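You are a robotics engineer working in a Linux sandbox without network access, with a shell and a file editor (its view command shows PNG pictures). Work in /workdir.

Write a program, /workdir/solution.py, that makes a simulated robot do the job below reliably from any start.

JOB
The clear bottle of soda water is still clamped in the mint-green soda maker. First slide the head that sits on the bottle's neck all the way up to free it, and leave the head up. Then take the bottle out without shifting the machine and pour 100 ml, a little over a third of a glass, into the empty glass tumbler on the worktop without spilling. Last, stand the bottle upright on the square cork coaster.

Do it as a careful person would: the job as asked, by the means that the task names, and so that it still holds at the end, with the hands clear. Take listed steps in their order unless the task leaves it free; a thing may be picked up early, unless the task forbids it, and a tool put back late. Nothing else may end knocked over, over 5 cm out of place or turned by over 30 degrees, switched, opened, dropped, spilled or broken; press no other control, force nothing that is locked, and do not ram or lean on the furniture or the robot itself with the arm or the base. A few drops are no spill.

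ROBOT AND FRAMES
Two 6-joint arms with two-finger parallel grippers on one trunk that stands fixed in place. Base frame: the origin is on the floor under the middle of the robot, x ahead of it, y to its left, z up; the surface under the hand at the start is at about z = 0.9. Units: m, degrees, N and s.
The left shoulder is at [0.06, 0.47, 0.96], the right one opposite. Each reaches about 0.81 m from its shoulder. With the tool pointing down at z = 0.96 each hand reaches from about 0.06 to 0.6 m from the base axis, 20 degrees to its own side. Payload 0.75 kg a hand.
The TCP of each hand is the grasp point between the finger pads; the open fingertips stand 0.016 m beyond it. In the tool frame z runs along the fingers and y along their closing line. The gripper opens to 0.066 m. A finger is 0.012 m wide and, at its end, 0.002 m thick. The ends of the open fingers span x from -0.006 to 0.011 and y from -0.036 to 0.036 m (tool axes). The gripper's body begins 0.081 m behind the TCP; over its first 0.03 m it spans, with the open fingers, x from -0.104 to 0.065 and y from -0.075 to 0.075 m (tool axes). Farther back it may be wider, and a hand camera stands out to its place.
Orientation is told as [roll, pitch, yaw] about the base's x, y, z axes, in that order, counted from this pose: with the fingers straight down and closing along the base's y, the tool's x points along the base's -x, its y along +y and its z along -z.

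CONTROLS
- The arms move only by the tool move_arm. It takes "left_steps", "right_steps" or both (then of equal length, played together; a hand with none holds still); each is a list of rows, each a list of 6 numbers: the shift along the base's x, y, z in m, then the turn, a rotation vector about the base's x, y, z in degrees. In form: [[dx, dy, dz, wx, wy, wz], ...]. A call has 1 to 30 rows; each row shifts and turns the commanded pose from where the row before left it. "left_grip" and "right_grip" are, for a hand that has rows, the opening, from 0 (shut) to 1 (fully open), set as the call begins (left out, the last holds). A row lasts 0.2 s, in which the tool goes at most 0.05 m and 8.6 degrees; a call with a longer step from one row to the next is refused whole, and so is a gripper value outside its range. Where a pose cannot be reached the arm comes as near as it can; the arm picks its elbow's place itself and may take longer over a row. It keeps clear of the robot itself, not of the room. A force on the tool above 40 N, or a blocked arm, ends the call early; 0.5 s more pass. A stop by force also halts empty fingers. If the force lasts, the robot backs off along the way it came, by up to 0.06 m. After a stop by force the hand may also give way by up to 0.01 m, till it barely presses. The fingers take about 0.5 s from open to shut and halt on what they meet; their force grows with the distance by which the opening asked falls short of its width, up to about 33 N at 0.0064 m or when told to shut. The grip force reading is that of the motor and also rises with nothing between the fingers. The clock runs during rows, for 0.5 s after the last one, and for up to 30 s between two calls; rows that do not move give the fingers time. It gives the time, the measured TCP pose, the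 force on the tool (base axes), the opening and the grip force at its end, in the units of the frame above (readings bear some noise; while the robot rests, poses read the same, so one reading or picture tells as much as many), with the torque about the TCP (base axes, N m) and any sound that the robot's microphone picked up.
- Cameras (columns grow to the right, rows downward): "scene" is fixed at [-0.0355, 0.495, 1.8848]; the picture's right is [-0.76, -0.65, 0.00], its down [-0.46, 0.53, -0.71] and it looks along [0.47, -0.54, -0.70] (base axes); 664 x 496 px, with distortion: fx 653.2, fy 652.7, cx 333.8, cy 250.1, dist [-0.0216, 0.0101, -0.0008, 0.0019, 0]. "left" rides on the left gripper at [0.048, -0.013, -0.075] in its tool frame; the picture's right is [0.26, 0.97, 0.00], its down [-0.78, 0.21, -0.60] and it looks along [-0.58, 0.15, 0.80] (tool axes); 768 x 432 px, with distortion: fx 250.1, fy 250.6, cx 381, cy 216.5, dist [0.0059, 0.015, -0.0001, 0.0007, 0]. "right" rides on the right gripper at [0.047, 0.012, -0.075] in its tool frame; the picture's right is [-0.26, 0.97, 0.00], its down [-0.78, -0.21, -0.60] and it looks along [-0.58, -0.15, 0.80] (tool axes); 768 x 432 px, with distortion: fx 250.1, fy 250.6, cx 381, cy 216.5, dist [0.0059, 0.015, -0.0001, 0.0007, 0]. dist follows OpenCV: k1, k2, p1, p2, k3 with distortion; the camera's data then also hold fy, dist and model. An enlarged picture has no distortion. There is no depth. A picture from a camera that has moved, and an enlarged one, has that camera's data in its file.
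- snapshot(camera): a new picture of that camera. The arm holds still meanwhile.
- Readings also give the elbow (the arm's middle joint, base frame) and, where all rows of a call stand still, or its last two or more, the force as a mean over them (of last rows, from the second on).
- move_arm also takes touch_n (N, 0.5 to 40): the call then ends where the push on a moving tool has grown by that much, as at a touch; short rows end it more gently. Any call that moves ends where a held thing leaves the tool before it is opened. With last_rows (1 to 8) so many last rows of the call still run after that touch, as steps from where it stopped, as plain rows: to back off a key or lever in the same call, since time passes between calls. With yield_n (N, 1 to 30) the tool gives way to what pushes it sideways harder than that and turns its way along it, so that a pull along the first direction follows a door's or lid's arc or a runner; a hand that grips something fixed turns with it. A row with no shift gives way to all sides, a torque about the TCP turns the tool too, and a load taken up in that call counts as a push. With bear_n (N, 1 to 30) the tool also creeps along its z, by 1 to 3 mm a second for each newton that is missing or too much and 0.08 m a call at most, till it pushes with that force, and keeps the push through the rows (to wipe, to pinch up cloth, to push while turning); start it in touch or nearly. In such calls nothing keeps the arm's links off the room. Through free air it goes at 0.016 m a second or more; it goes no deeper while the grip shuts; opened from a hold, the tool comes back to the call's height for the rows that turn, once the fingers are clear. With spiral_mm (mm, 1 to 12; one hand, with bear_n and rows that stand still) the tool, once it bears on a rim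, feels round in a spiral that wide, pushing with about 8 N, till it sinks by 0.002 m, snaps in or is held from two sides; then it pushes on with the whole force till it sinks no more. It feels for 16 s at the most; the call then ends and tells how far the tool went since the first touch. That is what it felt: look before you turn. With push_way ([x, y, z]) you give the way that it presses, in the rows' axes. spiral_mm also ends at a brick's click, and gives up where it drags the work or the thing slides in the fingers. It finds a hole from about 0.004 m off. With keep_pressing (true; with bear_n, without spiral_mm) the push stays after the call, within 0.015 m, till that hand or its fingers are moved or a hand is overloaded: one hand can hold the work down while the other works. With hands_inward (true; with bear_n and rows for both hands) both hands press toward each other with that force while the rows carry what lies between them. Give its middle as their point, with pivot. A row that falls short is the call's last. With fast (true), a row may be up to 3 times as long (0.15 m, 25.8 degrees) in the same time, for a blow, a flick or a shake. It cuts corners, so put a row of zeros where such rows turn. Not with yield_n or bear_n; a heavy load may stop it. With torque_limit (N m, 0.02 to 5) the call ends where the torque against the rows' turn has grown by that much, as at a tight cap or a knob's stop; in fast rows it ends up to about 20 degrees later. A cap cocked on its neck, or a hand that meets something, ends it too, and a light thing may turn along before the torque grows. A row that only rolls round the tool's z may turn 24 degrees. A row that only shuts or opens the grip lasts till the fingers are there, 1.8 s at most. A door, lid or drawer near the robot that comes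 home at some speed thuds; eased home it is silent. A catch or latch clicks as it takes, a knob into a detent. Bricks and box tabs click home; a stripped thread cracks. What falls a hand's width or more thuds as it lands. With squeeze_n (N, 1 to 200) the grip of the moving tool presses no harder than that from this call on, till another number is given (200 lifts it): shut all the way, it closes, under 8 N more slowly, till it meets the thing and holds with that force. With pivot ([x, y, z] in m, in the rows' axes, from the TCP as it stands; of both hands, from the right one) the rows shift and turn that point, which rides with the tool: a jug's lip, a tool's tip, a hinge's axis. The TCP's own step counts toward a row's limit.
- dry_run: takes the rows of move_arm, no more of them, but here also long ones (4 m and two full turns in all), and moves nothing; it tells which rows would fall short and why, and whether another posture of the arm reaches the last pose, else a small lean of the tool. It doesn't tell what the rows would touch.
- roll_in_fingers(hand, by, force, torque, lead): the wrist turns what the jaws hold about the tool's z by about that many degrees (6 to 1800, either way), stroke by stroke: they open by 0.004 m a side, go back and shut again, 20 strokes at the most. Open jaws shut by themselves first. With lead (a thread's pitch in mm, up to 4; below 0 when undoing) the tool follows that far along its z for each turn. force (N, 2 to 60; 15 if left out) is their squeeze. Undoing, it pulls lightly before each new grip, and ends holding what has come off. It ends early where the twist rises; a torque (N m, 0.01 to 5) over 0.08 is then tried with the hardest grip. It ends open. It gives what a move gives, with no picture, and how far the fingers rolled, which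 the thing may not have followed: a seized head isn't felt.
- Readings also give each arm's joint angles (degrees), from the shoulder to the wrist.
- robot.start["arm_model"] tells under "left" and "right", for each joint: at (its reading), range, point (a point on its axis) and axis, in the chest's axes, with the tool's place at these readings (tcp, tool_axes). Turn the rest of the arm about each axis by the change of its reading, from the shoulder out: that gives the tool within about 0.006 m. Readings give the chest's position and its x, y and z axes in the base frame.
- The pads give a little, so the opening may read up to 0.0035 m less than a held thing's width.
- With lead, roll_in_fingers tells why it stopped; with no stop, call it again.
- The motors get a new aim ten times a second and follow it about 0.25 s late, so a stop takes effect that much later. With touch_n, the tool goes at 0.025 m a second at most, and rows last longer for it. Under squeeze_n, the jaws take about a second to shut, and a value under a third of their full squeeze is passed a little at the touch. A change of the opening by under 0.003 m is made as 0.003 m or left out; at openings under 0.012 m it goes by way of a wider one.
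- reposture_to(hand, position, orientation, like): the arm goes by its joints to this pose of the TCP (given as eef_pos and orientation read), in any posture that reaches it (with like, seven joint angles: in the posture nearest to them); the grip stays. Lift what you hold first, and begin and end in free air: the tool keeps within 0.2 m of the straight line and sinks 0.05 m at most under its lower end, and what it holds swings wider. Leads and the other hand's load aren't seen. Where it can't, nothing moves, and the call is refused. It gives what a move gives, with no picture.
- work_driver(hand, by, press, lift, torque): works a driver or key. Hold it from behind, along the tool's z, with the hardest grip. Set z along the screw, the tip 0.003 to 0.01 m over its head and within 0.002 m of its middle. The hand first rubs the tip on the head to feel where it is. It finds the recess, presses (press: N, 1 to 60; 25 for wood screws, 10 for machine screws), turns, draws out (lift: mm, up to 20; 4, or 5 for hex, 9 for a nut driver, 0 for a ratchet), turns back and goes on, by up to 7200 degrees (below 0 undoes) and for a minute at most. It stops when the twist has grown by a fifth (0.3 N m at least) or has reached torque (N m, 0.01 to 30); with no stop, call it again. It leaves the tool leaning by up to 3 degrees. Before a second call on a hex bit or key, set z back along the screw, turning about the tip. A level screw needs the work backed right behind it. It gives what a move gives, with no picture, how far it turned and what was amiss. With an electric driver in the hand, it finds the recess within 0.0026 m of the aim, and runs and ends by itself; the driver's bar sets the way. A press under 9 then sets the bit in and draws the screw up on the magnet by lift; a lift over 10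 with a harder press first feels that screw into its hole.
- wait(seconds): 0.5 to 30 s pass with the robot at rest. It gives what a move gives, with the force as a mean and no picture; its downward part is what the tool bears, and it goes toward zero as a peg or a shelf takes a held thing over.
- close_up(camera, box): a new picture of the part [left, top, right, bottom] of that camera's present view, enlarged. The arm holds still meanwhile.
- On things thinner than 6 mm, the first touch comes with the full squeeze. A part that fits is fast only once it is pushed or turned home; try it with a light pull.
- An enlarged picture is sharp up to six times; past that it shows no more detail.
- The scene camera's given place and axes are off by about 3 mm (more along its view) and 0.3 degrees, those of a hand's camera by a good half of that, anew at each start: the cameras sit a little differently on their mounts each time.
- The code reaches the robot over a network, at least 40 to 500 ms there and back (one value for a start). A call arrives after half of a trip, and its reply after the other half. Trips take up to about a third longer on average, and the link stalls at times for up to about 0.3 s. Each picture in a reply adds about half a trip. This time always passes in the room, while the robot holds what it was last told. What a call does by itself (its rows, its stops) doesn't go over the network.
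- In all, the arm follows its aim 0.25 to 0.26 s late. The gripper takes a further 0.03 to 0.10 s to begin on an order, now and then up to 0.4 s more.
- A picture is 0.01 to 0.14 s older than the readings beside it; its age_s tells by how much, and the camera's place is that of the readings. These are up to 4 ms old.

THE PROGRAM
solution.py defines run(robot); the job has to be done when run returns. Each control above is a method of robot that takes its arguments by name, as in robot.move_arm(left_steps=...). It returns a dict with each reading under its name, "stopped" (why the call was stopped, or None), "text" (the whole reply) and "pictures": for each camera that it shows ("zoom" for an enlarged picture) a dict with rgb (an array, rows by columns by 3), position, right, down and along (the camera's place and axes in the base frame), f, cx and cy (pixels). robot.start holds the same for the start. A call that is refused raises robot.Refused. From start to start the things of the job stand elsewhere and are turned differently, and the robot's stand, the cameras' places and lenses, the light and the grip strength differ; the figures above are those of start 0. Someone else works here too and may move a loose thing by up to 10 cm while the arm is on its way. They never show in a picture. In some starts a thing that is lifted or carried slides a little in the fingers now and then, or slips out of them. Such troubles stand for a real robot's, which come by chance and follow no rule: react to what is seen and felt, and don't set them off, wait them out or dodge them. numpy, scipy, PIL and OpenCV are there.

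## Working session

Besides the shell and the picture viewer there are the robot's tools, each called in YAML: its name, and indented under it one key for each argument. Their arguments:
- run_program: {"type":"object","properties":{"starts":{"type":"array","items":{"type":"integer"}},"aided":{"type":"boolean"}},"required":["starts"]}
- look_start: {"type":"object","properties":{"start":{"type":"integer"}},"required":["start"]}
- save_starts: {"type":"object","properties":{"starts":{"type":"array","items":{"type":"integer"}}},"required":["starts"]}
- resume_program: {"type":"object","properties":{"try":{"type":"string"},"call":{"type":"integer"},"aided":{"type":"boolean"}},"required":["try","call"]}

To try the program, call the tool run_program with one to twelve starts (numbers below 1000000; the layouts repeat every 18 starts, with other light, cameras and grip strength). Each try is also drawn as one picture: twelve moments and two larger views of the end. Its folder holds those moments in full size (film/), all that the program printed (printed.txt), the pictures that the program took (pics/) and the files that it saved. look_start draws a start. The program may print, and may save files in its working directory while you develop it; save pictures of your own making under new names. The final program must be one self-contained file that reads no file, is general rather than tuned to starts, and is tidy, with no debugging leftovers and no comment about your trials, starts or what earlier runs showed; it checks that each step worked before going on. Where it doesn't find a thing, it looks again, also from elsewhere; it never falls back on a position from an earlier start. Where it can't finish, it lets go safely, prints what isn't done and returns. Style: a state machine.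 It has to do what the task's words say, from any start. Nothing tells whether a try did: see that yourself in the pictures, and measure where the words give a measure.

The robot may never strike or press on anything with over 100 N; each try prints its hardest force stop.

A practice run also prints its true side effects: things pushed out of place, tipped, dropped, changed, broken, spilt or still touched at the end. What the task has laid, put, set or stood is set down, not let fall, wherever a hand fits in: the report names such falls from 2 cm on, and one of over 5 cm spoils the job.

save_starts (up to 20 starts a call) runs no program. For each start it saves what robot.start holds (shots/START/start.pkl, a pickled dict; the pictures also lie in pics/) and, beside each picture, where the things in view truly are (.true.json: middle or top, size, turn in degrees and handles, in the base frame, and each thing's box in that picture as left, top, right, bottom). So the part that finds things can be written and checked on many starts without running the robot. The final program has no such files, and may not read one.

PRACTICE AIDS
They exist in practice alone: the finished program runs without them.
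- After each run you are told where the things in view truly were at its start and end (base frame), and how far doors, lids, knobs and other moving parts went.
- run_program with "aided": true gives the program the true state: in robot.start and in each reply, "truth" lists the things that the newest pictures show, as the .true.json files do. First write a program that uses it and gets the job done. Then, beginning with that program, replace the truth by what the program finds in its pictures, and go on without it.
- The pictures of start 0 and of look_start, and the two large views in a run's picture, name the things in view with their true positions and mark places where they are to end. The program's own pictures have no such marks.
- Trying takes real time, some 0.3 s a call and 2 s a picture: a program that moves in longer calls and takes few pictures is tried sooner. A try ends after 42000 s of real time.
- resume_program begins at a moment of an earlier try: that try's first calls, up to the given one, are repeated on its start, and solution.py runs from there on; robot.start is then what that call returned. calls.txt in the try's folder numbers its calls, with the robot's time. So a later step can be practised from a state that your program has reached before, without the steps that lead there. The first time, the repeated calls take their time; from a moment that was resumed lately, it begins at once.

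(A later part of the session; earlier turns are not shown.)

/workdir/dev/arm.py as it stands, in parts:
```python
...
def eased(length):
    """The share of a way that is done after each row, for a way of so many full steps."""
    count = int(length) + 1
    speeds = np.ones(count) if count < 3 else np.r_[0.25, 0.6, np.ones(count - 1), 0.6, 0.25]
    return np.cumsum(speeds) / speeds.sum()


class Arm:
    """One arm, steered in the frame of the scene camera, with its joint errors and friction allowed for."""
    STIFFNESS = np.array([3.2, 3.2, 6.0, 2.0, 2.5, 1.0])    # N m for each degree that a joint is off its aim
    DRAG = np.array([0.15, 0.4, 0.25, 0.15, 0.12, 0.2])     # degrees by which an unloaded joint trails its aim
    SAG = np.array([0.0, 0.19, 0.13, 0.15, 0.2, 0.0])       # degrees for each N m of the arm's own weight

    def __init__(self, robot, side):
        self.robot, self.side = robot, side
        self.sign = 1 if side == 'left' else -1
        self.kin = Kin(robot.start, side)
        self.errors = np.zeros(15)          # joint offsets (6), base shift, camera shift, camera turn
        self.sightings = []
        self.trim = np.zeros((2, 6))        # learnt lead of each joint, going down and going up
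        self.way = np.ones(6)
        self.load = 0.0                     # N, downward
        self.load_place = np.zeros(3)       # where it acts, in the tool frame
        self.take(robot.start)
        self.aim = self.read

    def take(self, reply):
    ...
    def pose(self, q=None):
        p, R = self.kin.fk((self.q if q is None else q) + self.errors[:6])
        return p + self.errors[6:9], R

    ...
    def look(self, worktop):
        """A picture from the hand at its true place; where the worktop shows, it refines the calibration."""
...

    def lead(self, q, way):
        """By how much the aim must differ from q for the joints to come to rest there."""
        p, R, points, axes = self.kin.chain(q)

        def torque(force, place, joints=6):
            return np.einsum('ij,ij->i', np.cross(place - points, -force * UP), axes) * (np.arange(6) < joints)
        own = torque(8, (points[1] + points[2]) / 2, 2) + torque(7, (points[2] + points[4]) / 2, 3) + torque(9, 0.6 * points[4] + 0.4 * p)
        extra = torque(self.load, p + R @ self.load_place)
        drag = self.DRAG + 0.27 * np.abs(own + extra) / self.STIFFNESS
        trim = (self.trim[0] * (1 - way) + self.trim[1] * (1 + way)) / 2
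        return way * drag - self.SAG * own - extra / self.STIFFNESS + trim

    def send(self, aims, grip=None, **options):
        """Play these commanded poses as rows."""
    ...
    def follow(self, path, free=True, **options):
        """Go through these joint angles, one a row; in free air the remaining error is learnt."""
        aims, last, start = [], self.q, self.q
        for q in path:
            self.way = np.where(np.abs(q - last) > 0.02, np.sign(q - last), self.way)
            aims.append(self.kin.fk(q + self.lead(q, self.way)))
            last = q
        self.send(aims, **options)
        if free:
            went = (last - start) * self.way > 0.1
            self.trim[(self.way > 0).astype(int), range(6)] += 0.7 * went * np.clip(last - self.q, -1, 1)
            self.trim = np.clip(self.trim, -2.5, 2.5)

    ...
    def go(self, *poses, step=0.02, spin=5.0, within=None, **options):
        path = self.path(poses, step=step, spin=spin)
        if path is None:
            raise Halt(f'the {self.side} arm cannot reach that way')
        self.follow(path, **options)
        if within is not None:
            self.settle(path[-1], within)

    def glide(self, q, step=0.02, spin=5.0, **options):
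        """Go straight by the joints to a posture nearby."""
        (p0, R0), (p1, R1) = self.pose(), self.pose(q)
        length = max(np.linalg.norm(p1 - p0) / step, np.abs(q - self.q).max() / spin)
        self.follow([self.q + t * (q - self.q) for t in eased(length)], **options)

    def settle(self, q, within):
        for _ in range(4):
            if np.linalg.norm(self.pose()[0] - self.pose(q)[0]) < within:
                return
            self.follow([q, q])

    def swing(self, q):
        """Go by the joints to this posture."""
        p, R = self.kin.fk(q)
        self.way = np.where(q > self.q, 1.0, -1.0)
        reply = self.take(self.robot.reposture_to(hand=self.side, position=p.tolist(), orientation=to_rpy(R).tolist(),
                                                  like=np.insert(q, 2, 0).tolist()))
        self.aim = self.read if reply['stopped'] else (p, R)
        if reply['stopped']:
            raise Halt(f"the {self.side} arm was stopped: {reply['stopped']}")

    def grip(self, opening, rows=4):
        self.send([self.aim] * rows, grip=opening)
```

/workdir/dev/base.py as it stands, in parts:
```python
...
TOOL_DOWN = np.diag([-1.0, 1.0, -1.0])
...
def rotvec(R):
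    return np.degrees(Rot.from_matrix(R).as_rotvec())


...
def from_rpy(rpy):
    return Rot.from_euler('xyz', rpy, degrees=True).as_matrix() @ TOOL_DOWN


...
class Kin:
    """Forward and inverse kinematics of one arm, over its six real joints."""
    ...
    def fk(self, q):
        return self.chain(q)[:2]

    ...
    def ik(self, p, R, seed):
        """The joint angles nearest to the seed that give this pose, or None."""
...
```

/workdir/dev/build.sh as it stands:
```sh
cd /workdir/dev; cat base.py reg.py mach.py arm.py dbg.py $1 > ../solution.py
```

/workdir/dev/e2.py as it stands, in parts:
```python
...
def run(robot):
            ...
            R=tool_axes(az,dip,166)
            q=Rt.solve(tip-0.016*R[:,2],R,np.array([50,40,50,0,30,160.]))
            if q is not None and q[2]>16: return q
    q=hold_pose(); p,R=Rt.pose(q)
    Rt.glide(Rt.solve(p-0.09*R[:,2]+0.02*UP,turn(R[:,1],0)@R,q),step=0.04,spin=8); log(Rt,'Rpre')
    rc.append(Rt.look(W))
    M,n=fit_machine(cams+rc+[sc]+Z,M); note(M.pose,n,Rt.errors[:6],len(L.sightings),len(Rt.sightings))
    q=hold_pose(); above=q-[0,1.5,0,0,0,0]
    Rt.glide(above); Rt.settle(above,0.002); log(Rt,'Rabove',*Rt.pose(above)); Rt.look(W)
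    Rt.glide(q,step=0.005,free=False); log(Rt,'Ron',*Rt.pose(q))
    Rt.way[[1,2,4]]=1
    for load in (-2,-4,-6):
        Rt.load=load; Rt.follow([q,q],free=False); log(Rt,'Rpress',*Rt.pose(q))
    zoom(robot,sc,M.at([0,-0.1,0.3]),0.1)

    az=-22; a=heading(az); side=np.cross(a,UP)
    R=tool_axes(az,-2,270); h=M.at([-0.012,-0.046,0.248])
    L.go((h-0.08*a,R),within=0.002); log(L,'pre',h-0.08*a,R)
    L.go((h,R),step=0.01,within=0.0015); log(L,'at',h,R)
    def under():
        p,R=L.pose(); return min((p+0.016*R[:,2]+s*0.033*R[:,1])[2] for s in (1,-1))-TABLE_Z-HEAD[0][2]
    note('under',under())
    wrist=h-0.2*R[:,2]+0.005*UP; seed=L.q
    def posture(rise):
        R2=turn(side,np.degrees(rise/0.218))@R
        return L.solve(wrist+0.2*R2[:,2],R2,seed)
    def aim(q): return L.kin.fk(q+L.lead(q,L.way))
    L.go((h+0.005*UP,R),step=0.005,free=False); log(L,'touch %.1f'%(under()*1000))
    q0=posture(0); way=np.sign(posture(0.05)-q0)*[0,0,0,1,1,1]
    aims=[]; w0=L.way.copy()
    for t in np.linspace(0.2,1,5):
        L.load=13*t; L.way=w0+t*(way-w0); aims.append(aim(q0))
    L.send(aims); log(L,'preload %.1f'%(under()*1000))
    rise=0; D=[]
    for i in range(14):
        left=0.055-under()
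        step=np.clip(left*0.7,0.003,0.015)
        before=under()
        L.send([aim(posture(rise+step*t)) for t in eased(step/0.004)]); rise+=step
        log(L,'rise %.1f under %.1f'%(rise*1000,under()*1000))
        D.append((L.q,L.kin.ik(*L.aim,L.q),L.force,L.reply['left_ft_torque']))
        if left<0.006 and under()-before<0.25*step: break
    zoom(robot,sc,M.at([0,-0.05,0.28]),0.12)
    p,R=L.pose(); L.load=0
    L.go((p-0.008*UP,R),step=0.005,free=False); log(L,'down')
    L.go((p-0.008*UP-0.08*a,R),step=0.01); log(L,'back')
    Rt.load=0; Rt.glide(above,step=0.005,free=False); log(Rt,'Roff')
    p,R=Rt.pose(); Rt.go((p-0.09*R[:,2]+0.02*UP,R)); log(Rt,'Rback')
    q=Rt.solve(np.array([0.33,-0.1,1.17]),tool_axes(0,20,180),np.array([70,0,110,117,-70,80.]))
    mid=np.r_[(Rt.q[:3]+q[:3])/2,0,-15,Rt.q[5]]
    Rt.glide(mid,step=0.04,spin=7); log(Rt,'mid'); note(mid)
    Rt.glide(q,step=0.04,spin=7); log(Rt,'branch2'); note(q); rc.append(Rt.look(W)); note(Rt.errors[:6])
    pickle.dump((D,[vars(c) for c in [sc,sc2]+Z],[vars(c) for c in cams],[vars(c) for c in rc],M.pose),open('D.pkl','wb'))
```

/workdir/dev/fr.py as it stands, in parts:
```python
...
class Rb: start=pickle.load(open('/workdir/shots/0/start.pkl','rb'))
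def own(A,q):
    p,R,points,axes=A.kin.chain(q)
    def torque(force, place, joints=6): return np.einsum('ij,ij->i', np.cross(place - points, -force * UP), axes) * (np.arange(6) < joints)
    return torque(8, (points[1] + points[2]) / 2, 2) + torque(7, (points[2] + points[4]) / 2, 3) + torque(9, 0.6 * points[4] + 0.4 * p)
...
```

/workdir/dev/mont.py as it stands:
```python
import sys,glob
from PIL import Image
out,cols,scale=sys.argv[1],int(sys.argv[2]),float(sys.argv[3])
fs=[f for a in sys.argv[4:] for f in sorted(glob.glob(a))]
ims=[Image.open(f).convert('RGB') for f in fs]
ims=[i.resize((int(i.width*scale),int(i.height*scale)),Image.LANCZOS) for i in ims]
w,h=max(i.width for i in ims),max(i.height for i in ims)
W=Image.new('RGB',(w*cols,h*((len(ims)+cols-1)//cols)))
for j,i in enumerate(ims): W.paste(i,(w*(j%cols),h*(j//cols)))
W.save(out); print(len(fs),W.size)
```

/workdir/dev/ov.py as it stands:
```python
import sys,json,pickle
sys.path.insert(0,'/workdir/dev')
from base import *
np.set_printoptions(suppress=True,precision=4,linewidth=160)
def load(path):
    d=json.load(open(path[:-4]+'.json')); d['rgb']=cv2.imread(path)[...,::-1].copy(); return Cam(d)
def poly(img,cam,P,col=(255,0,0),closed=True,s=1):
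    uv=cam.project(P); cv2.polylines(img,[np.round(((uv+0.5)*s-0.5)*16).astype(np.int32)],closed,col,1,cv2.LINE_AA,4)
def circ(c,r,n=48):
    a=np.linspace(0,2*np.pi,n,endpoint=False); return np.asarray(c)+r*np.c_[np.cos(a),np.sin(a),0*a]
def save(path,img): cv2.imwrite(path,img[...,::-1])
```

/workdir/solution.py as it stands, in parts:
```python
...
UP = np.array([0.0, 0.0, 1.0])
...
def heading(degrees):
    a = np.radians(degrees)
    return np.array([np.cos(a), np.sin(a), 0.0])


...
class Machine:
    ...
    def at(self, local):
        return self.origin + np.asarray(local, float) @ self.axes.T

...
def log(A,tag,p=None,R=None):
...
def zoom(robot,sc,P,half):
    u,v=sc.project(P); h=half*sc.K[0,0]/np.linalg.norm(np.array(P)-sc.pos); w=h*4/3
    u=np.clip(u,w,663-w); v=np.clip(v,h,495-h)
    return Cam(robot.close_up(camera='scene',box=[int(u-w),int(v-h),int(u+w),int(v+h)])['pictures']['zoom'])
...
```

```bash
cd /workdir && cat > dev/fr2.py <<'E'
exec(open('/workdir/dev/fr.py').read().split('for s in (7,8,3)')[0])
for s in (7,8,3):
  D=pickle.load(open(f'/workdir/runs/014_start{s}/D.pkl','rb'))
  st=pickle.load(open(f'/workdir/shots/{s}/start.pkl','rb'))
  for side in ('right','left'):
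    Rb.start=st
    A=Arm(Rb,side); d=[x for x in D if x[0]==side]
    b,q,aim,m=[np.array([x[k] for x in d]) for k in (1,2,3,4)]
    T=np.array([own(A,x) for x in m]); way=np.sign(q-b)
    poses=[A.kin.fk(a) for a in aim]
    def res(x,show=False):
        a2=np.array([A.kin.ik(p+x[:3]/1000,R@Rot.from_rotvec(np.radians(x[3:])).as_matrix(),a) for (p,R),a in zip(poses,aim)])
        e=a2-m; out=[]
        for j in range(6):
            ok=(m-b)[:,j]*way[:,j]>0.4
            X=np.c_[way[:,j],way[:,j]*np.abs(T[:,j]),T[:,j]][ok]
            if j in (0,5): X=X[:,[0]]
            if j in (2,3,4): X=X[:,[0,2]]
            c=np.linalg.lstsq(X,e[ok,j],rcond=None)[0]; out.append(X@c-e[ok,j])
            if show: print('   j',j+1,c.round(3),'res',out[-1].std().round(3))
        return np.concatenate(out)
    f=least_squares(res,np.zeros(6),diff_step=None,x_scale=1,jac='3-point',method='trf') if 0 else None
    x=np.zeros(6)
    for it in range(3):
        r=res(x); J=np.array([(res(x+0.2*np.eye(6)[k])-r)/0.2 for k in range(6)]).T
        x=x-np.linalg.lstsq(J,r,rcond=None)[0]
    print(s,side,x.round(2),'nominal',((np.array([.3,.47*A.sign,1.16])-A.read[0])*1000).round(1),rotvec(A.read[1].T@TOOL_DOWN).round(2))
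    res(x,True)
E
python3 dev/fr2.py
```

```text
7 right [-0.5   1.02  3.75 -0.09 -0.77  0.08] nominal [-0.4  0.3  1.7] [ 0.  -0.4 -0.1]
   j 1 [0.175] res 0.13
   j 2 [ 0.416  0.106 -0.18 ] res 0.139
   j 3 [ 0.493 -0.147] res 0.212
   j 4 [ 0.178 -0.432] res 0.316
   j 5 [ 0.296 -0.164] res 0.189
   j 6 [0.23] res 0.279
7 left [ 0.51  0.15  3.15 -0.06 -0.71  0.02] nominal [-0.2 -0.2  2.1] [-0.  -0.4  0.1]
   j 1 [0.1] res 0.129
   j 2 [ 0.632  0.07  -0.158] res 0.119
   j 3 [ 0.528 -0.168] res 0.175
   j 4 [ 0.341 -0.65 ] res 0.193
   j 5 [ 0.278 -0.032] res 0.264
   j 6 [0.284] res 0.313
8 right [-0.25  0.5   3.34 -0.03 -0.62 -0.11] nominal [-0.4  0.   1.8] [-0.1 -0.4  0.1]
   j 1 [0.203] res 0.146
   j 2 [ 0.502  0.097 -0.192] res 0.116
   j 3 [ 0.517 -0.093] res 0.241
   j 4 [ 0.331 -0.807] res 0.265
   j 5 [ 0.27  -0.426] res 0.192
   j 6 [0.235] res 0.342
8 left [ 0.9  -0.71  2.09 -0.07 -0.78 -0.08] nominal [-0.5 -0.3  1.6] [-0.1 -0.3 -0.1]
   j 1 [0.076] res 0.131
   j 2 [ 0.509  0.098 -0.145] res 0.121
   j 3 [ 0.511 -0.15 ] res 0.262
   j 4 [ 0.318 -0.226] res 0.332
   j 5 [ 0.319 -0.383] res 0.184
   j 6 [0.304] res 0.3
3 right [-0.83 -1.6   5.83  0.05 -0.22  0.02] nominal [-0.5  0.4  1.8] [-0.1 -0.4  0.1]
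   j 1 [0.169] res 0.157
   j 2 [ 0.352  0.115 -0.254] res 0.303
   j 3 [ 0.329 -0.049] res 0.484
   j 4 [ 0.323 -1.286] res 0.351
   j 5 [ 0.236 -0.934] res 0.255
   j 6 [0.375] res 0.426
3 left [ 0.3  -1.73  5.04 -0.16 -0.41  0.14] nominal [-0.4  0.3  2.1] [ 0.1 -0.5  0.1]
   j 1 [0.208] res 0.147
   j 2 [ 0.417  0.104 -0.151] res 0.123
   j 3 [ 0.572 -0.193] res 0.19
   j 4 [ 0.265 -0.978] res 0.264
   j 5 [ 0.338 -0.437] res 0.207
   j 6 [0.302] res 0.252
```

```bash
cd /workdir && cat > dev/fr3.py <<'E'
exec(open('/workdir/dev/fr.py').read().split('for s in (7,8,3)')[0])
for s in (0,7):
    st,S,D=pickle.load(open(f'/workdir/runs/008_start{s}/cal.pkl','rb'))
    print(type(D),type(D[0]),[type(x) for x in D[0]] if isinstance(D[0],(list,tuple)) else list(D[0])[:30])
    for d in D:
        r=[x for x in d if isinstance(x,dict) and 'left_eef_pos' in x][0] if isinstance(d,(list,tuple)) else d
        for side in ('left',):
            K=Kin(st,side); q=np.array(r[side+'_joint angles'])[K.live]; p,R=K.fk(q)
            print(side,q,((p-r[side+'_eef_pos'])*1000).round(1),rotvec(R@from_rpy(r[side+'_orientation']).T).round(2))
for i in (0,3,7,8):
    st=pickle.load(open(f'/workdir/shots/{i}/start.pkl','rb')); K=Kin(st,'right'); print(K.at,K.point.ravel(),K.tcp)
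E
python3 dev/fr3.py; cat runs/014_start3/calls.txt | grep -v move_arm | head; grep -c . runs/014_start3/calls.txt
```

```text
<class 'list'> <class 'dict'> ['side', 'q', 'p', 'R', 'pic']
1 1.1 s wait
40 81.2 s wait
65Traceback (most recent call last):
  File "/workdir/dev/fr3.py", line 8, in <module>
    K=Kin(st,side); q=np.array(r[side+'_joint angles'])[K.live]; p,R=K.fk(q)
                               ~^^^^^^^^^^^^^^^^^^^^^^
KeyError: 'left_joint angles'
```

```bash
cd /workdir && cat > dev/fr3.py <<'E'
exec(open('/workdir/dev/fr.py').read().split('for s in (7,8,3)')[0])
for s in (0,7):
    st,S,D=pickle.load(open(f'/workdir/runs/008_start{s}/cal.pkl','rb'))
    for d in D[::2]:
        K=Kin(st,d['side']); q=np.array(d['q']); q=q[K.live] if len(q)==7 else q; p,R=K.fk(q)
        print(d['side'],q,((p-d['p'])*1000).round(1),rotvec(R@np.array(d['R']).T).round(2))
for i in (0,3,7,8):
    st=pickle.load(open(f'/workdir/shots/{i}/start.pkl','rb')); K=Kin(st,'right'); print(K.at,K.point.ravel(),K.tcp)
E
python3 dev/fr3.py
```

```text
left [ 51.1 -16.9 113.5 156.8 -25.3  26.6] [ 0.1  0.  -0.5] [-0.01  0.08  0.07]
left [ 69.4   4.7 107.1  65.9 -32.9 121.2] [0.  0.7 0.1] [-0.02 -0.09  0.1 ]
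left [ 73.3   8.8  90.9 104.2 -43.3 144.2] [0.4 0.3 0. ] [-0.    0.01  0.07]
left [ 76.2  14.6  89.  -79.2  54.6 -86.4] [ 0.4 -0.1  0.1] [-0.03 -0.04 -0.07]
right [ 51.2 -16.9 113.6 156.3 -25.5  27.3] [-0.1 -0.2 -0.4] [-0.07  0.11  0.01]
right [ 69.5   4.8 107.   66.3 -33.  120.9] [-0.1 -0.  -0. ] [ 0.02 -0.03  0.  ]
right [ 73.3   8.7  91.2 103.9 -43.  145. ] [ 0.2 -0.  -0.2] [-0.03 -0.   -0.06]
right [  68.6   16.9   62.4  -28.3   67.3 -138.4] [ 0.4  0.3 -0. ] [ 0.04 -0.04  0.01]
right [ 53.   24.6  48.7  -0.1 107.7   2.5] [-0.1  0.2  0.3] [ 0.02 -0.06  0.03]
left [ 51.1 -16.9 113.7 156.5 -25.3  26.7] [ 0.2  0.3 -0.5] [0.13 0.02 0.  ]
left [ 69.5   4.8 107.   66.  -33.1 121.1] [ 0.  -0.1  0.2] [-0.06  0.02  0.  ]
left [ 73.3   8.6  91.3 103.8 -43.  144.6] [ 0.4  0.1 -0.2] [ 0.08 -0.03  0.03]
left [ 76.1  14.6  89.1 -79.2  54.4 -86.3] [ 0.3  0.  -0.7] [0.01 0.02 0.06]
right [ 50.9 -16.9 113.3 157.7 -25.5  25.9] [0.  0.5 0.2] [ 0.08 -0.07  0.  ]
right [ 69.4   4.8 107.1  65.6 -33.2 121.3] [ 0.1 -0.1 -0.2] [-0.05 -0.   -0.05]
right [ 73.3   8.8  91.2 103.9 -43.1 145. ] [ 0.3  0.3 -0.3] [-0.02  0.01  0.01]
right [  68.3   17.7   62.   -28.1   67.  -138.8] [ 0.4 -0.1 -1. ] [-0.09  0.02  0.01]
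right [ 53.1  24.7  48.6  -0.3 107.6   2.6] [-0.4  0.6 -0.3] [ 0.01  0.07 -0.04]
[ -0.06 -19.25  90.77   0.1  108.94   0.14] [ 0.0601 -0.4699  0.9118  0.0601 -0.4699  0.9599  0.0174 -0.4699  1.2628  0.2071 -0.4701  1.3262  0.3019 -0.4702  1.3578  0.3011 -0.47    1.2531] [ 0.3004 -0.4698  1.1581]
[ -0.01 -19.23  90.76  -0.13 108.88  -0.19] [ 0.0603 -0.4701  0.9119  0.0603 -0.4701  0.9599  0.0177 -0.4701  1.2628  0.2074 -0.4701  1.3261  0.3023 -0.4701  1.3578  0.3015 -0.4704  1.2531] [ 0.3009 -0.4706  1.1581]
[ -0.03 -19.26  90.78  -0.03 108.93   0.05] [ 0.0601 -0.4699  0.9118  0.0601 -0.4699  0.9599  0.0173 -0.4699  1.2627  0.207  -0.47    1.3262  0.3019 -0.47    1.3579  0.301  -0.4701  1.2531] [ 0.3004 -0.4702  1.1581]
[  0.03 -19.23  90.74  -0.07 108.93  -0.15] [ 0.0601 -0.4699  0.9118  0.0601 -0.4699  0.9599  0.0175 -0.4699  1.2628  0.2072 -0.4698  1.3262  0.3021 -0.4698  1.3579  0.3013 -0.4699  1.2532] [ 0.3006 -0.47    1.1582]
```

```bash
cd /workdir && cat > dev/fr2.py <<'E'
exec(open('/workdir/dev/fr.py').read().split('for s in (7,8,3)')[0])
rows=[]
for s in (7,8,3):
  D=pickle.load(open(f'/workdir/runs/014_start{s}/D.pkl','rb'))
  st=pickle.load(open(f'/workdir/shots/{s}/start.pkl','rb'))
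  for side in ('right','left'):
    Rb.start=st
    A=Arm(Rb,side); d=[x for x in D if x[0]==side]
    b,q,aim,m=[np.array([x[k] for x in d]) for k in (1,2,3,4)]
    T=np.array([own(A,x) for x in m]); way=np.sign(q-b)
    dp=np.array([.3,.47*A.sign,1.16])-A.read[0]; dR=A.read[1].T@TOOL_DOWN
    a2=np.array([A.kin.ik(A.kin.fk(a)[0]+dp,A.kin.fk(a)[1]@dR,a) for a in aim])
    rows.append((a2-m,way,T,(m-b)*way>0.4,np.full(len(m),len(rows)),m))
    if s==7: print(side,A.kin.ik(np.array([.3,.47*A.sign,1.16]),TOOL_DOWN,A.q)-A.q, own(A,A.q))
e,way,T,ok,k,m=[np.concatenate(x) for x in zip(*rows)]
for j in range(6):
    X=np.c_[way[:,j],way[:,j]*np.abs(T[:,j]),T[:,j],np.ones(len(T))]
    for cols in ([[0]] if j in (0,5) else [[0,2],[0,1,2],[0,1,2,3]]):
        c=np.linalg.lstsq(X[ok[:,j]][:,cols],e[ok[:,j],j],rcond=None)[0]; r=X[:,cols]@c-e[:,j]
        print(j+1,c.round(3),'res',r[ok[:,j]].std().round(3),[r[ok[:,j]&(k==i)].std().round(2) for i in range(6)],[r[ok[:,j]&(k==i)].mean().round(2) for i in range(6)])
E
python3 dev/fr2.py | sed 's/np.float64//g'
```

```text
right [-0.0105 -0.1695 -0.2266  0.0058  0.045  -0.0566] [ 0.      2.6921  3.5523 -0.0001 -0.0048  0.    ]
left [ 0.0319 -0.2662 -0.2412  0.0019  0.0477 -0.0227] [ 0.      2.7037  3.5524 -0.0003 -0.0061  0.    ]
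1 [0.172] res 0.199 [(0.14), (0.18), (0.16), (0.25), (0.15), (0.17)] [(0.05), (-0.2), (-0.03), (-0.24), (-0.06), (-0.16)]
2 [ 1.036 -0.19 ] res 0.39 [(0.35), (0.18), (0.24), (0.22), (0.61), (0.25)] [(0.15), (-0.2), (0.11), (-0.04), (-0.18), (0.1)]
2 [ 0.367  0.126 -0.201] res 0.32 [(0.29), (0.18), (0.16), (0.2), (0.48), (0.16)] [(0.16), (-0.2), (0.12), (-0.04), (-0.16), (0.1)]
2 [ 0.348  0.128 -0.186 -0.09 ] res 0.319 [(0.3), (0.17), (0.16), (0.19), (0.46), (0.15)] [(0.17), (-0.22), (0.12), (-0.06), (-0.16), (0.08)]
3 [0.425 0.006] res 0.601 [(0.45), (0.2), (0.31), (0.28), (1.02), (0.21)] [(-0.35), (0.37), (-0.19), (0.07), (0.25), (-0.02)]
3 [ 0.571 -0.035  0.006] res 0.601 [(0.45), (0.2), (0.31), (0.28), (1.02), (0.2)] [(-0.35), (0.37), (-0.19), (0.07), (0.25), (-0.02)]
3 [ 0.457 -0.008  0.134 -0.538] res 0.601 [(0.46), (0.19), (0.32), (0.27), (1.02), (0.2)] [(-0.35), (0.37), (-0.19), (0.07), (0.25), (-0.02)]
4 [ 0.154 -2.196] res 0.782 [(0.79), (0.94), (0.46), (1.04), (0.61), (0.82)] [(0.4), (0.4), (0.15), (0.41), (-0.09), (0.1)]
4 [-0.06   0.525 -2.143] res 0.779 [(0.8), (0.94), (0.46), (1.04), (0.59), (0.8)] [(0.39), (0.4), (0.15), (0.42), (-0.1), (0.1)]
4 [ 0.327 -0.001  1.082 -1.553] res 0.581 [(0.49), (0.68), (0.42), (0.83), (0.47), (0.46)] [(0.21), (0.12), (-0.07), (0.14), (-0.32), (0.11)]
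5 [ 0.219 -1.326] res 0.325 [(0.28), (0.33), (0.2), (0.33), (0.26), (0.26)] [(0.21), (-0.27), (-0.09), (-0.06), (-0.04), (-0.35)]
5 [ 0.207  0.043 -1.328] res 0.325 [(0.28), (0.33), (0.2), (0.33), (0.26), (0.26)] [(0.21), (-0.27), (-0.09), (-0.06), (-0.04), (-0.35)]
5 [ 0.198  0.065 -1.495  0.101] res 0.322 [(0.26), (0.33), (0.19), (0.32), (0.26), (0.26)] [(0.29), (-0.21), (-0.01), (0.01), (0.02), (-0.28)]
6 [0.218] res 0.702 [(0.59), (0.67), (0.45), (0.83), (0.69), (0.79)] [(-1.1), (-1.0), (-1.02), (-1.29), (-0.58), (-1.05)]
```

```bash
cd /workdir && python3 - <<'E'
s=open('dev/arm.py').read()
s=s.replace("DRAG = np.array([0.15, 0.4, 0.25, 0.15, 0.12, 0.2])  ","DRAG = np.array([0.15, 0.45, 0.28, 0.24, 0.22, 0.25])")
s=s.replace("SAG = np.array([0.0, 0.19, 0.13, 0.15, 0.2, 0.0])    ","SAG = np.array([0.0, 0.17, 0.13, 0.4, 0.3, 0.0])     ")
s=s.replace("self.DRAG + 0.27 *","self.DRAG + 0.31 *")
s=s.replace("""        self.way = np.ones(6)
""","""        self.way = np.zeros(6)              # in which direction each joint last moved
""")
s=s.replace("""        self.take(robot.start)
        self.aim = self.read
""","""        self.take(robot.start)
        self.aim = self.aim_for(self.q)
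""")
s=s.replace("""    def lead(self, q, way):
        \"\"\"By how much the aim must differ from q for the joints to come to rest there.\"\"\"
""","""    def aim_for(self, q):
        \"\"\"The pose that must be commanded for the joints to come to rest at q.\"\"\"
""")
s=s.replace("""        trim = (self.trim[0] * (1 - way) + self.trim[1] * (1 + way)) / 2
        return way * drag - self.SAG * own - extra / self.STIFFNESS + trim
""","""        trim = (self.trim[0] * (1 - self.way) + self.trim[1] * (1 + self.way)) / 2
        return self.kin.fk(q + self.way * drag - self.SAG * own - extra / self.STIFFNESS + trim)
""")
s=s.replace("""            self.way = np.where(np.abs(q - last) > 0.02, np.sign(q - last), self.way)
            aims.append(self.kin.fk(q + self.lead(q, self.way)))
""","""            self.way = np.where(np.abs(q - last) > (0.02 if aims else 0.12), np.sign(q - last), self.way)
            aims.append(self.aim_for(q))
""")
s=s.replace("""            self.trim[(self.way > 0).astype(int), range(6)] += 0.7 * went * np.clip(last - self.q, -1, 1)
""","""            self.trim[(self.way > 0).astype(int), range(6)] += 0.6 * went * np.clip(last - self.q, -1, 1)
""")
i=s.index("    def swing(self"); j=s.index("    def grip(self")
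s=s[:i]+'''    def bear(self, q, load, way, rows=5):
        """Stay at q while the load and the joints' leads change over to these."""
        aims, before = [], (self.load, self.way)
        for t in np.linspace(0, 1, rows + 1)[1:]:
            self.load, self.way = before[0] + t * (load - before[0]), before[1] + t * (np.array(way) - before[1])
            aims.append(self.aim_for(q))
        self.send(aims)

'''+s[j:]
open('dev/arm.py','w').write(s)

s=open('dev/e2.py').read()
s=s.replace("""    Rt.glide(above); Rt.settle(above,0.002); log(Rt,'Rabove',*Rt.pose(above)); Rt.look(W)
""","""    Rt.glide(above,grip=0.0); log(Rt,'Rabove',*Rt.pose(above)); Rt.settle(above,0.004); log(Rt,'Rabove',*Rt.pose(above)); Rt.look(W)
""")
s=s.replace("""    Rt.way[[1,2,4]]=1
    for load in (-2,-4,-6):
        Rt.load=load; Rt.follow([q,q],free=False); log(Rt,'Rpress',*Rt.pose(q))
""","""    Rt.bear(q,-8,[0,1,0,0,0,0],10); log(Rt,'Rpress',*Rt.pose(q))
""")
s=s.replace("az=-22; a=heading(az)","az=-12; a=heading(az)").replace("[-0.012,-0.046,0.248]","[-0.012,-0.055,0.248]")
s=s.replace("    def aim(q): return L.kin.fk(q+L.lead(q,L.way))\n","")
i=s.index("    aims=[]; w0="); j=s.index("    zoom(robot,sc,M.at([0,-0.05,0.28]),0.12)")
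s=s[:i]+'''    L.bear(q0,13,way); log(L,'preload %.1f'%(under()*1000))
    rise=0; D=[]; end=np.clip(under(),-0.003,0.001)+0.055+0.0035; z0=Rt.pose()[0]
    for i in range(12):
        left=end-under()
        if left<0.001: break
        step=np.clip(left,0.002,0.006 if i<2 else 0.014)
        L.send([L.aim_for(posture(rise+step*t)) for t in eased(step/0.003)]); rise+=step
        Rt.take(L.reply)
        log(L,'rise %.1f under %.1f R %s'%(rise*1000,under()*1000,((Rt.pose()[0]-z0)*1000).round(1)))
        D.append((L.q,L.kin.ik(*L.aim,L.q),L.force,L.reply['left_ft_torque']))
        if [t['tilt'] for t in L.reply['truth'] if t['name']=='soda bottle'][0]>4: break
'''+s[j:]
s=s.replace("""    p,R=L.pose(); L.load=0
    L.go((p-0.008*UP,R),step=0.005,free=False); log(L,'down')
    L.go((p-0.008*UP-0.08*a,R),step=0.01); log(L,'back')
    Rt.load=0; Rt.glide""","""    qe=posture(rise-0.016); L.way=-way; L.send([L.aim_for(posture(rise-0.016*t)) for t in eased(4)]); log(L,'eased %.1f'%(under()*1000))
    L.bear(L.q,0,[0,1,1,0,0,0]-way); log(L,'down %.1f'%(under()*1000))
    p,R=L.pose()
    L.go((p-0.08*R[:,2],R),step=0.01); log(L,'back')
    Rt.bear(q,0,[0,-1,0,0,0,0],8); Rt.glide""")
open('dev/e2.py','w').write(s)
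E
sh dev/build.sh e2.py; python3 -c "import ast;ast.parse(open('solution.py').read())"
```

```text
(no output)
```

run_program:
  starts: [7,8]
  aided: true

```text
start 7: the program crashed; ended at 90 s after 42 calls; force stops 0; side effects: none; picture: runs/015_start7/film.png
truly, at the start (base frame, m): soda maker head middle [0.561, 0.25, 1.139], slid to 0.055 (shut 0.0, open 0.055); soda bottle middle [0.561, 0.265, 1.01], turned 90.0 degrees; tumbler middle [0.517, -0.046, 0.95], turned -148.0 degrees; cork coaster middle [0.476, -0.201, 0.902], turned -36.0 degrees; kitchen scale middle [0.51, 0.41, 0.909], turned -90.0 degrees; sandwich press switch middle [0.579, -0.66, 0.928], turned to -7.0 degrees (shut -7.0, open 7.0); soda gas button middle [0.561, 0.15, 1.234], slid to -0.0 (shut 0.0, open 0.003); soda maker middle [0.561, 0.215, 1.065], turned -180.0 degrees; sandwich press plate middle [0.693, -0.55, 0.993], turned to -0.0 degrees (shut 0.0, open 100.0)
truly, at the end (base frame, m): soda maker head middle [0.566, 0.26, 1.194], slid to 0.0 (shut 0.0, open 0.055); soda bottle middle [0.566, 0.275, 1.01], turned 92.0 degrees; tumbler middle [0.517, -0.046, 0.95], turned -148.0 degrees; cork coaster middle [0.476, -0.201, 0.902], turned -36.0 degrees; soda gas button middle [0.569, 0.16, 1.234], slid to -0.0 (shut 0.0, open 0.003); soda maker middle [0.567, 0.225, 1.065], turned -178.0 degrees; kitchen scale tare button middle [0.426, 0.36, 0.919], slid to -0.0 (shut 0.0, open 0.002); kitchen scale middle [0.51, 0.418, 0.909], turned -88.0 degrees; slow cooker lid middle [0.723, -0.1, 1.105], turned -90.0 degrees; lid middle [0.8, 0.27, 1.034], turned -90.0 degrees; slow cooker heat dial middle [0.593, -0.1, 0.952], turned to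 210.0 degrees (shut 210.0, open 0.0); lid middle [0.8, 0.39, 1.034], turned -90.0 degrees; flakes jar middle [0.8, 0.27, 0.969], turned -90.0 degrees; slow cooker middle [0.723, -0.1, 0.99], turned -90.0 degrees; lentils jar middle [0.8, 0.39, 0.969], turned -90.0 degrees; napkin drawer middle [0.548, 0.19, 0.749], slid to 0.0 (shut 0.0, open 0.35)
truly, parts that move: soda maker head slides from 0 (shut) to 55 (open) mm: 55 at the start, -0 to 55 on the way, 0 at the end; sandwich press switch turns from -7 (shut) to 7 (open) degrees: -7 at the start, -7 to -7 on the way, -7 at the end; soda gas button slides from 0 (shut) to 3 (open) mm: -0 at the start, -0 to -0 on the way, -0 at the end; sandwich press plate turns from 0 (shut) to 100 (open) degrees: -0 at the start, -0 to -0 on the way, -0 at the end; slow cooker heat dial turns from 210 (shut) to 0 (open) degrees: 210 at the start, 210 to 210 on the way, 210 at the end; kitchen scale tare button slides from 0 (shut) to 2 (open) mm: -0 at the start, -0 to -0 on the way, -0 at the end; napkin drawer slides from 0 (shut) to 350 (open) mm: 0 at the start, 0 to 0 on the way, 0 at the end
Traceback (most recent call last):
  File "solution.py", line 597, in run
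    p,R=Rt.pose(); Rt.go((p-0.09*R[:,2]+0.02*UP,R)); log(Rt,'Rback')
                   ~~~~~^^^^^^^^^^^^^^^^^^^^^^^^^^^
  File "solution.py", line 490, in go
    raise Halt(f'the {self.side} arm cannot reach that way')
<run_path>.Halt: the right arm cannot reach that way

start 8: the program ran to its end; ended at 89 s after 42 calls; force stops 0; side effects: none; picture: runs/015_start8/film.png
truly, at the start (base frame, m): soda maker head middle [0.561, 0.15, 1.139], slid to 0.055 (shut 0.0, open 0.055); soda bottle middle [0.561, 0.165, 1.01], turned 90.0 degrees; tumbler middle [0.421, -0.05, 0.95], turned 54.0 degrees; cork coaster middle [0.425, -0.249, 0.902], turned 143.0 degrees; kitchen scale tare button middle [0.424, 0.255, 0.919], slid to -0.0 (shut 0.0, open 0.002); kitchen scale middle [0.51, 0.31, 0.909], turned -90.0 degrees; stand mixer beater middle [0.6, 0.7, 1.031], turned to 0.0 degrees (shut 0.0, open 180.0); mixer bowl middle [0.6, 0.682, 1.016], turned -90.0 degrees; stand mixer head middle [0.681, 0.7, 1.186], turned to -0.0 degrees (shut 0.0, open 50.0); slow cooker heat dial middle [0.593, -0.2, 0.952], turned to 210.0 degrees (shut 210.0, open 0.0)
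truly, at the end (base frame, m): soda maker head middle [0.561, 0.158, 1.194], slid to 0.0 (shut 0.0, open 0.055); soda bottle middle [0.56, 0.172, 1.01], turned 92.0 degrees; tumbler middle [0.421, -0.05, 0.95], turned 54.0 degrees; cork coaster middle [0.425, -0.249, 0.902], turned 143.0 degrees; soda gas button middle [0.564, 0.058, 1.234], slid to -0.0 (shut 0.0, open 0.003); soda maker middle [0.562, 0.122, 1.065], turned -178.0 degrees; kitchen scale tare button middle [0.426, 0.258, 0.919], slid to -0.0 (shut 0.0, open 0.002); kitchen scale middle [0.51, 0.316, 0.909], turned -88.0 degrees; slow cooker heat dial middle [0.593, -0.2, 0.952], turned to 210.0 degrees (shut 210.0, open 0.0); lid middle [0.8, 0.17, 1.034], turned -90.0 degrees; lid middle [0.8, 0.29, 1.034], turned -90.0 degrees; flakes jar middle [0.8, 0.17, 0.969], turned -90.0 degrees; slow cooker lid middle [0.723, -0.2, 1.105], turned -90.0 degrees; lentils jar middle [0.8, 0.29, 0.969], turned -90.0 degrees; napkin drawer middle [0.548, 0.09, 0.749], slid to 0.0 (shut 0.0, open 0.35)
truly, parts that move: soda maker head slides from 0 (shut) to 55 (open) mm: 55 at the start, -0 to 55 on the way, 0 at the end; kitchen scale tare button slides from 0 (shut) to 2 (open) mm: -0 at the start, -0 to -0 on the way, -0 at the end; stand mixer beater turns from 0 (shut) to 180 (open) degrees: 0 at the start, 0 to 0 on the way, 0 at the end; stand mixer head turns from 0 (shut) to 50 (open) degrees: -0 at the start, -0 to -0 on the way, -0 at the end; slow cooker heat dial turns from 210 (shut) to 0 (open) degrees: 210 at the start, 210 to 210 on the way, 210 at the end; soda gas button slides from 0 (shut) to 3 (open) mm: -0 at the start, -0 to -0 on the way, -0 at the end; napkin drawer slides from 0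 (shut) to 350 (open) mm: 0 at the start, 0 to 0 on the way, 0 at the end
```

```bash
cd /workdir && for s in 7 8; do echo == $s; sed -E 's/ t=[0-9.]+//; s/gap=[0-9.]+//; s/ +/ /g' runs/015_start$s/log.txt | cut -c1-230 | tail -n +7; done
```

```text
== 7
Rpre: p=[0.4718 0.0444 1.242 ] q=[ 52. 20. 70. -5. -6. 172.] F=[-11. -16. -5.] head=0.055 [0.561, 0.25, 1.139] B=[0.561, 0.265, 1.01] tilt=0
[ 0.5671 0.2662 -0.191 0. ] [388 435 122] [-0.1006 0.4304 -0.2614 0.7232 -0.632 -1.4371] 3 3
Rabove: p=[0.5231 0.1058 1.2526] err=[ 1.4 -2.3 -0.2] rot=[ 0. -0.1 -0.2] q=[ 52. 46. 24. -1. 13. 167.] F=[-18. -24. -11.] head=0.055 [0.561, 0.25, 1.139] B=[0.561, 0.265, 1.01] tilt=0
Rabove: p=[0.5231 0.1058 1.2526] err=[ 1.4 -2.3 -0.2] rot=[ 0. -0.1 -0.2] q=[ 52. 46. 24. -1. 13. 167.] F=[-18. -24. -11.] head=0.055 [0.561, 0.25, 1.139] B=[0.561, 0.265, 1.01] tilt=0
Ron: p=[0.5214 0.1131 1.2438] err=[-4.9 -0.7 10.5] rot=[ 1.1 -0.8 0.4] q=[ 52. 48. 22. 0. 13. 166.] F=[ 5. 6. 12.] head=0.055 [0.561, 0.25, 1.139] B=[0.561, 0.265, 1.01] tilt=0
Rpress: p=[0.5204 0.1136 1.243 ] err=[-5.9 -0.2 9.6] rot=[ 1.3 -1.2 0.4] q=[ 52. 47. 24. 0. 12. 166.] F=[ 8. 12. 23.] head=0.055 [0.561, 0.25, 1.139] B=[0.561, 0.265, 1.01] tilt=0
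pre: p=[0.4779 0.2281 1.1464] err=[ 1.2 0.2 -1.6] rot=[0.2 0.1 0.1] q=[ 43. -6. 121. -127. 39. -142.] F=[ 4. -2. -7.] head=0.055 [0.561, 0.25, 1.139] B=[0.561, 0.265, 1.01] tilt=0
at: p=[0.5555 0.2108 1.1471] err=[ 0.6 -0.5 -0.9] rot=[-0.2 0.1 -0.1] q=[ 36. 6. 106. -132. 33. -138.] F=[-12. 7. -2.] head=0.055 [0.561, 0.25, 1.139] B=[0.561, 0.265, 1.01] tilt=0
under -0.007302767767741664
touch -1.2: p=[0.5554 0.2111 1.1532] q=[ 36. 6. 105. -131. 32. -140.] F=[-1. -1. -9.] head=0.055 [0.561, 0.25, 1.139] B=[0.561, 0.265, 1.01] tilt=0
preload -1.0: p=[0.5556 0.2119 1.1534] q=[ 36. 6. 105. -130. 32. -140.] F=[ 4. 0. -14.] head=0.0544 [0.562, 0.25, 1.139] B=[0.562, 0.265, 1.01] tilt=0
rise 6.0 under 2.2 R [ 0. 0.1 -0.9]: p=[0.5552 0.2117 1.1564] q=[ 36. 6. 106. -132. 33. -138.] F=[ 4. -4. -12.] head=0.0519 [0.562, 0.25, 1.142] B=[0.562, 0.265, 1.011] tilt=0
rise 12.0 under 5.9 R [-1. 0.9 -0.9]: p=[0.5549 0.2121 1.1597] q=[ 36. 6. 106. -133. 34. -137.] F=[ -0. -0. -16.] head=0.0477 [0.562, 0.25, 1.146] B=[0.562, 0.265, 1.011] tilt=0
rise 26.0 under 20.3 R [-0.8 1.2 -1.7]: p=[0.5535 0.2121 1.1728] q=[ 36. 6. 106. -138. 37. -133.] F=[ -5. 1. -17.] head=0.034 [0.563, 0.25, 1.16] B=[0.563, 0.265, 1.01] tilt=0
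rise 40.0 under 34.1 R [-1.4 1.3 -1. ]: p=[0.5511 0.2133 1.1852] q=[ 36. 6. 106. -141. 40. -131.] F=[ -4. 2. -17.] head=0.0197 [0.563, 0.251, 1.174] B=[0.563, 0.266, 1.011] tilt=0
rise 54.0 under 46.4 R [-1.4 1.1 -0.9]: p=[0.5486 0.2133 1.1962] q=[ 36. 6. 106. -144. 43. -128.] F=[ 4. -3. -15.] head=0.0071 [0.562, 0.251, 1.187] B=[0.562, 0.266, 1.011] tilt=0
rise 65.1 under 54.6 R [-2.1 2.3 -2.2]: p=[0.547 0.2147 1.2034] q=[ 36. 6. 106. -146. 45. -127.] F=[ 2. -0. -16.] head=-0.0 [0.561, 0.252, 1.194] B=[0.561, 0.267, 1.011] tilt=0
rise 68.0 under 55.1 R [-1.2 1.3 -1.3]: p=[0.5467 0.2151 1.2037] q=[ 36. 6. 106. -146. 45. -127.] F=[ 2. -3. -16.] head=-0.0 [0.561, 0.252, 1.195] B=[0.561, 0.268, 1.012] tilt=0
rise 70.5 under 56.4 R [-1.2 1.3 -1.3]: p=[0.5458 0.2152 1.2048] q=[ 36. 6. 106. -146. 46. -127.] F=[ -3. 2. -18.] head=-0.0 [0.56, 0.253, 1.196] B=[0.562, 0.27, 1.014] tilt=1
rise 72.5 under 57.3 R [-1.2 1.3 -1.7]: p=[0.5463 0.216 1.2055] q=[ 36. 6. 106. -147. 46. -127.] F=[ -0. 1. -17.] head=-0.0 [0.56, 0.253, 1.198] B=[0.563, 0.272, 1.015] tilt=2
eased 56.4: p=[0.5492 0.2156 1.2053] q=[ 36. 6. 105. -146. 44. -129.] F=[ 4. -2. -17.] head=-0.0 [0.561, 0.253, 1.198] B=[0.564, 0.272, 1.015] tilt=2
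down 55.4: p=[0.5498 0.216 1.2043] q=[ 36. 6. 105. -145. 44. -130.] F=[ 2. -0. 6.] head=0.0 [0.563, 0.256, 1.197] B=[0.564, 0.273, 1.014] tilt=1
back: p=[0.4742 0.2311 1.1834] q=[ 42. -4. 122. -144. 53. -130.] F=[12. -9. -1.] head=0.0 [0.564, 0.255, 1.196] B=[0.565, 0.273, 1.014] tilt=1
Roff: p=[0.5183 0.1047 1.2625] q=[ 52. 46. 23. 0. 14. 166.] F=[-3. -1. -8.] head=0.0 [0.566, 0.26, 1.194] B=[0.566, 0.275, 1.01] tilt=0
== 8
Rpre: p=[ 0.4509 -0.0374 1.29 ] q=[ 47. 11. 56. -1. 43. 165.] F=[-13. -13. -12.] head=0.055 [0.561, 0.15, 1.139] B=[0.561, 0.165, 1.01] tilt=0
[ 0.5504 0.1741 -0.0666 0. ] [425 515 78] [-0.0779 -0.0932 0.5185 0.7813 -0.2965 0.5498] 3 3
Rabove: p=[0.5058 0.0154 1.2562] err=[ 1.7 -2.2 -1.5] rot=[-0. 0.4 -0.4] q=[ 46. 28. 37. -1. 44. 166.] F=[-16. -18. -14.] head=0.055 [0.561, 0.15, 1.139] B=[0.561, 0.165, 1.01] tilt=0
Rabove: p=[0.5058 0.0154 1.2562] err=[ 1.7 -2.2 -1.5] rot=[-0. 0.4 -0.4] q=[ 46. 28. 37. -1. 44. 166.] F=[-16. -18. -14.] head=0.055 [0.561, 0.15, 1.139] B=[0.561, 0.165, 1.01] tilt=0
Ron: p=[0.5079 0.0253 1.2433] err=[-1.8 1.7 4. ] rot=[ 0.6 -0.9 0.2] q=[ 47. 29. 37. -1. 42. 165.] F=[ -9. -10. -6.] head=0.055 [0.561, 0.15, 1.139] B=[0.561, 0.165, 1.01] tilt=0
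Rpress: p=[0.5095 0.0277 1.2322] err=[-0.2 4.2 -7.1] rot=[-0.3 0.4 0.2] q=[ 47. 30. 37. -1. 43. 166.] F=[-6. -6. 3.] head=0.055 [0.561, 0.15, 1.139] B=[0.561, 0.165, 1.01] tilt=0
pre: p=[0.4597 0.1357 1.1474] err=[-0.3 -0. -0.6] rot=[-0.3 0. 0.2] q=[ 56. 6. 106. -117. 48. -147.] F=[-8. 9. -1.] head=0.055 [0.561, 0.15, 1.139] B=[0.561, 0.165, 1.01] tilt=0
at: p=[0.5389 0.1201 1.148 ] err=[ 0.6 1. -0. ] rot=[-0.3 -0. 0.1] q=[ 49. 17. 90. -118. 40. -148.] F=[-11. 11. -2.] head=0.055 [0.561, 0.15, 1.139] B=[0.561, 0.165, 1.01] tilt=0
under -0.006427314422368463
touch -3.2: p=[0.5393 0.119 1.1513] q=[ 49. 17. 90. -117. 40. -150.] F=[ 1. -2. -11.] head=0.055 [0.561, 0.15, 1.139] B=[0.561, 0.165, 1.01] tilt=0
preload -3.0: p=[0.5396 0.1192 1.1515] q=[ 49. 17. 89. -117. 39. -150.] F=[ 8. -8. -12.] head=0.055 [0.562, 0.15, 1.139] B=[0.562, 0.165, 1.011] tilt=0
rise 6.0 under -1.5 R [ 1. -0.7 -0.5]: p=[0.5391 0.1196 1.1527] q=[ 49. 17. 90. -118. 40. -149.] F=[ 4. -4. -15.] head=0.0539 [0.562, 0.15, 1.14] B=[0.562, 0.165, 1.011] tilt=0
rise 12.0 under 2.6 R [ 1. -0.7 -0.5]: p=[0.5383 0.1189 1.1565] q=[ 49. 17. 90. -120. 41. -148.] F=[ 1. -2. -16.] head=0.0501 [0.562, 0.15, 1.144] B=[0.562, 0.165, 1.011] tilt=0
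rise 26.0 under 14.3 R [ 1. -0.7 -0.5]: p=[0.5368 0.1193 1.1671] q=[ 49. 17. 90. -124. 43. -145.] F=[ -3. 5. -19.] head=0.0386 [0.562, 0.15, 1.156] B=[0.562, 0.165, 1.011] tilt=0
rise 40.0 under 28.0 R [ 1. -0.7 -0.5]: p=[0.5356 0.1199 1.1795] q=[ 49. 17. 90. -128. 45. -141.] F=[ 1. -0. -16.] head=0.0245 [0.562, 0.15, 1.17] B=[0.562, 0.166, 1.012] tilt=0
rise 54.0 under 42.5 R [ 1. -0.7 -0.5]: p=[0.5327 0.1205 1.1925] q=[ 49. 17. 90. -132. 47. -138.] F=[ 2. -2. -17.] head=0.0105 [0.561, 0.15, 1.184] B=[0.561, 0.166, 1.012] tilt=0
rise 67.0 under 53.9 R [ 1. -0.7 -0.5]: p=[0.53 0.1216 1.2026] q=[ 49. 17. 90. -135. 49. -137.] F=[ -2. 4. -18.] head=-0.0 [0.559, 0.151, 1.195] B=[0.559, 0.168, 1.012] tilt=1
rise 69.0 under 54.9 R [ 1.8 -1.5 -0.5]: p=[0.5302 0.1215 1.2033] q=[ 49. 17. 90. -136. 50. -136.] F=[ 0. -1. -16.] head=-0.0 [0.559, 0.151, 1.197] B=[0.56, 0.17, 1.015] tilt=1
eased 53.1: p=[0.5327 0.1228 1.2022] q=[ 49. 17. 89. -134. 48. -139.] F=[ 0. -1. -17.] head=-0.0 [0.561, 0.154, 1.195] B=[0.56, 0.171, 1.013] tilt=1
down 51.0: p=[0.5327 0.1228 1.2003] q=[ 49. 17. 90. -134. 48. -139.] F=[-0. 2. 4.] head=0.0 [0.561, 0.158, 1.194] B=[0.56, 0.172, 1.01] tilt=0
back: p=[0.4574 0.1377 1.179 ] q=[ 56. 8. 107. -133. 58. -137.] F=[ 10. -12. -1.] head=0.0 [0.561, 0.158, 1.194] B=[0.56, 0.172, 1.01] tilt=0
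Roff: p=[0.5035 0.0181 1.2613] q=[ 47. 28. 37. -1. 43. 165.] F=[-0. 0. -9.] head=0.0 [0.561, 0.158, 1.194] B=[0.56, 0.172, 1.01] tilt=0
Rback: p=[ 0.4448 -0.0438 1.3079] q=[ 47. 9. 56. -1. 42. 165.] F=[14. 14. 12.] head=0.0 [0.561, 0.158, 1.194] B=[0.56, 0.172, 1.01] tilt=0
mid: p=[0.3233 0.0371 1.3903] q=[ 62. 5. 74. -1. -15. 166.] F=[ 9. 17. 10.] head=0.0 [0.561, 0.158, 1.194] B=[0.56, 0.172, 1.01] tilt=0
[ 61.4564 5.3004 73.841 0. -15. 165.2 ]
branch2: p=[ 0.3292 -0.0952 1.1707] q=[ 76. 2. 91. 109. -75. 88.] F=[ 6. 15. 4.] head=0.0 [0.561, 0.158, 1.194] B=[0.56, 0.172, 1.01] tilt=0
[ 76.1129 1.7009 91.2819 108.9754 -75.4168 87.9179]
[-0.1933 0.0347 0.2624 0.8134 -0.2842 0.3424]
```

```bash
cd /workdir
ls runs/015_start8/pics/*.png; python3 dev/mont.py pics/a.png 2 0.9 'runs/015_start8/pics/0[0-2][1-9]_right.png' 'runs/015_start8/pics/01?_left.png' 'runs/015_start8/pics/00[1-9]_left.png'
```

```text
runs/015_start8/pics/000_left.png
runs/015_start8/pics/000_right.png
runs/015_start8/pics/000_scene.png
runs/015_start8/pics/004_scene.png
runs/015_start8/pics/007_zoom.png
runs/015_start8/pics/008_zoom.png
runs/015_start8/pics/009_left.png
runs/015_start8/pics/010_right.png
runs/015_start8/pics/013_left.png
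runs/015_start8/pics/016_left.png
runs/015_start8/pics/018_right.png
runs/015_start8/pics/021_right.png
runs/015_start8/pics/023_right.png
runs/015_start8/pics/027_zoom.png
runs/015_start8/pics/043_zoom.png
runs/015_start8/pics/055_right.png
6 (1382, 1164)
```

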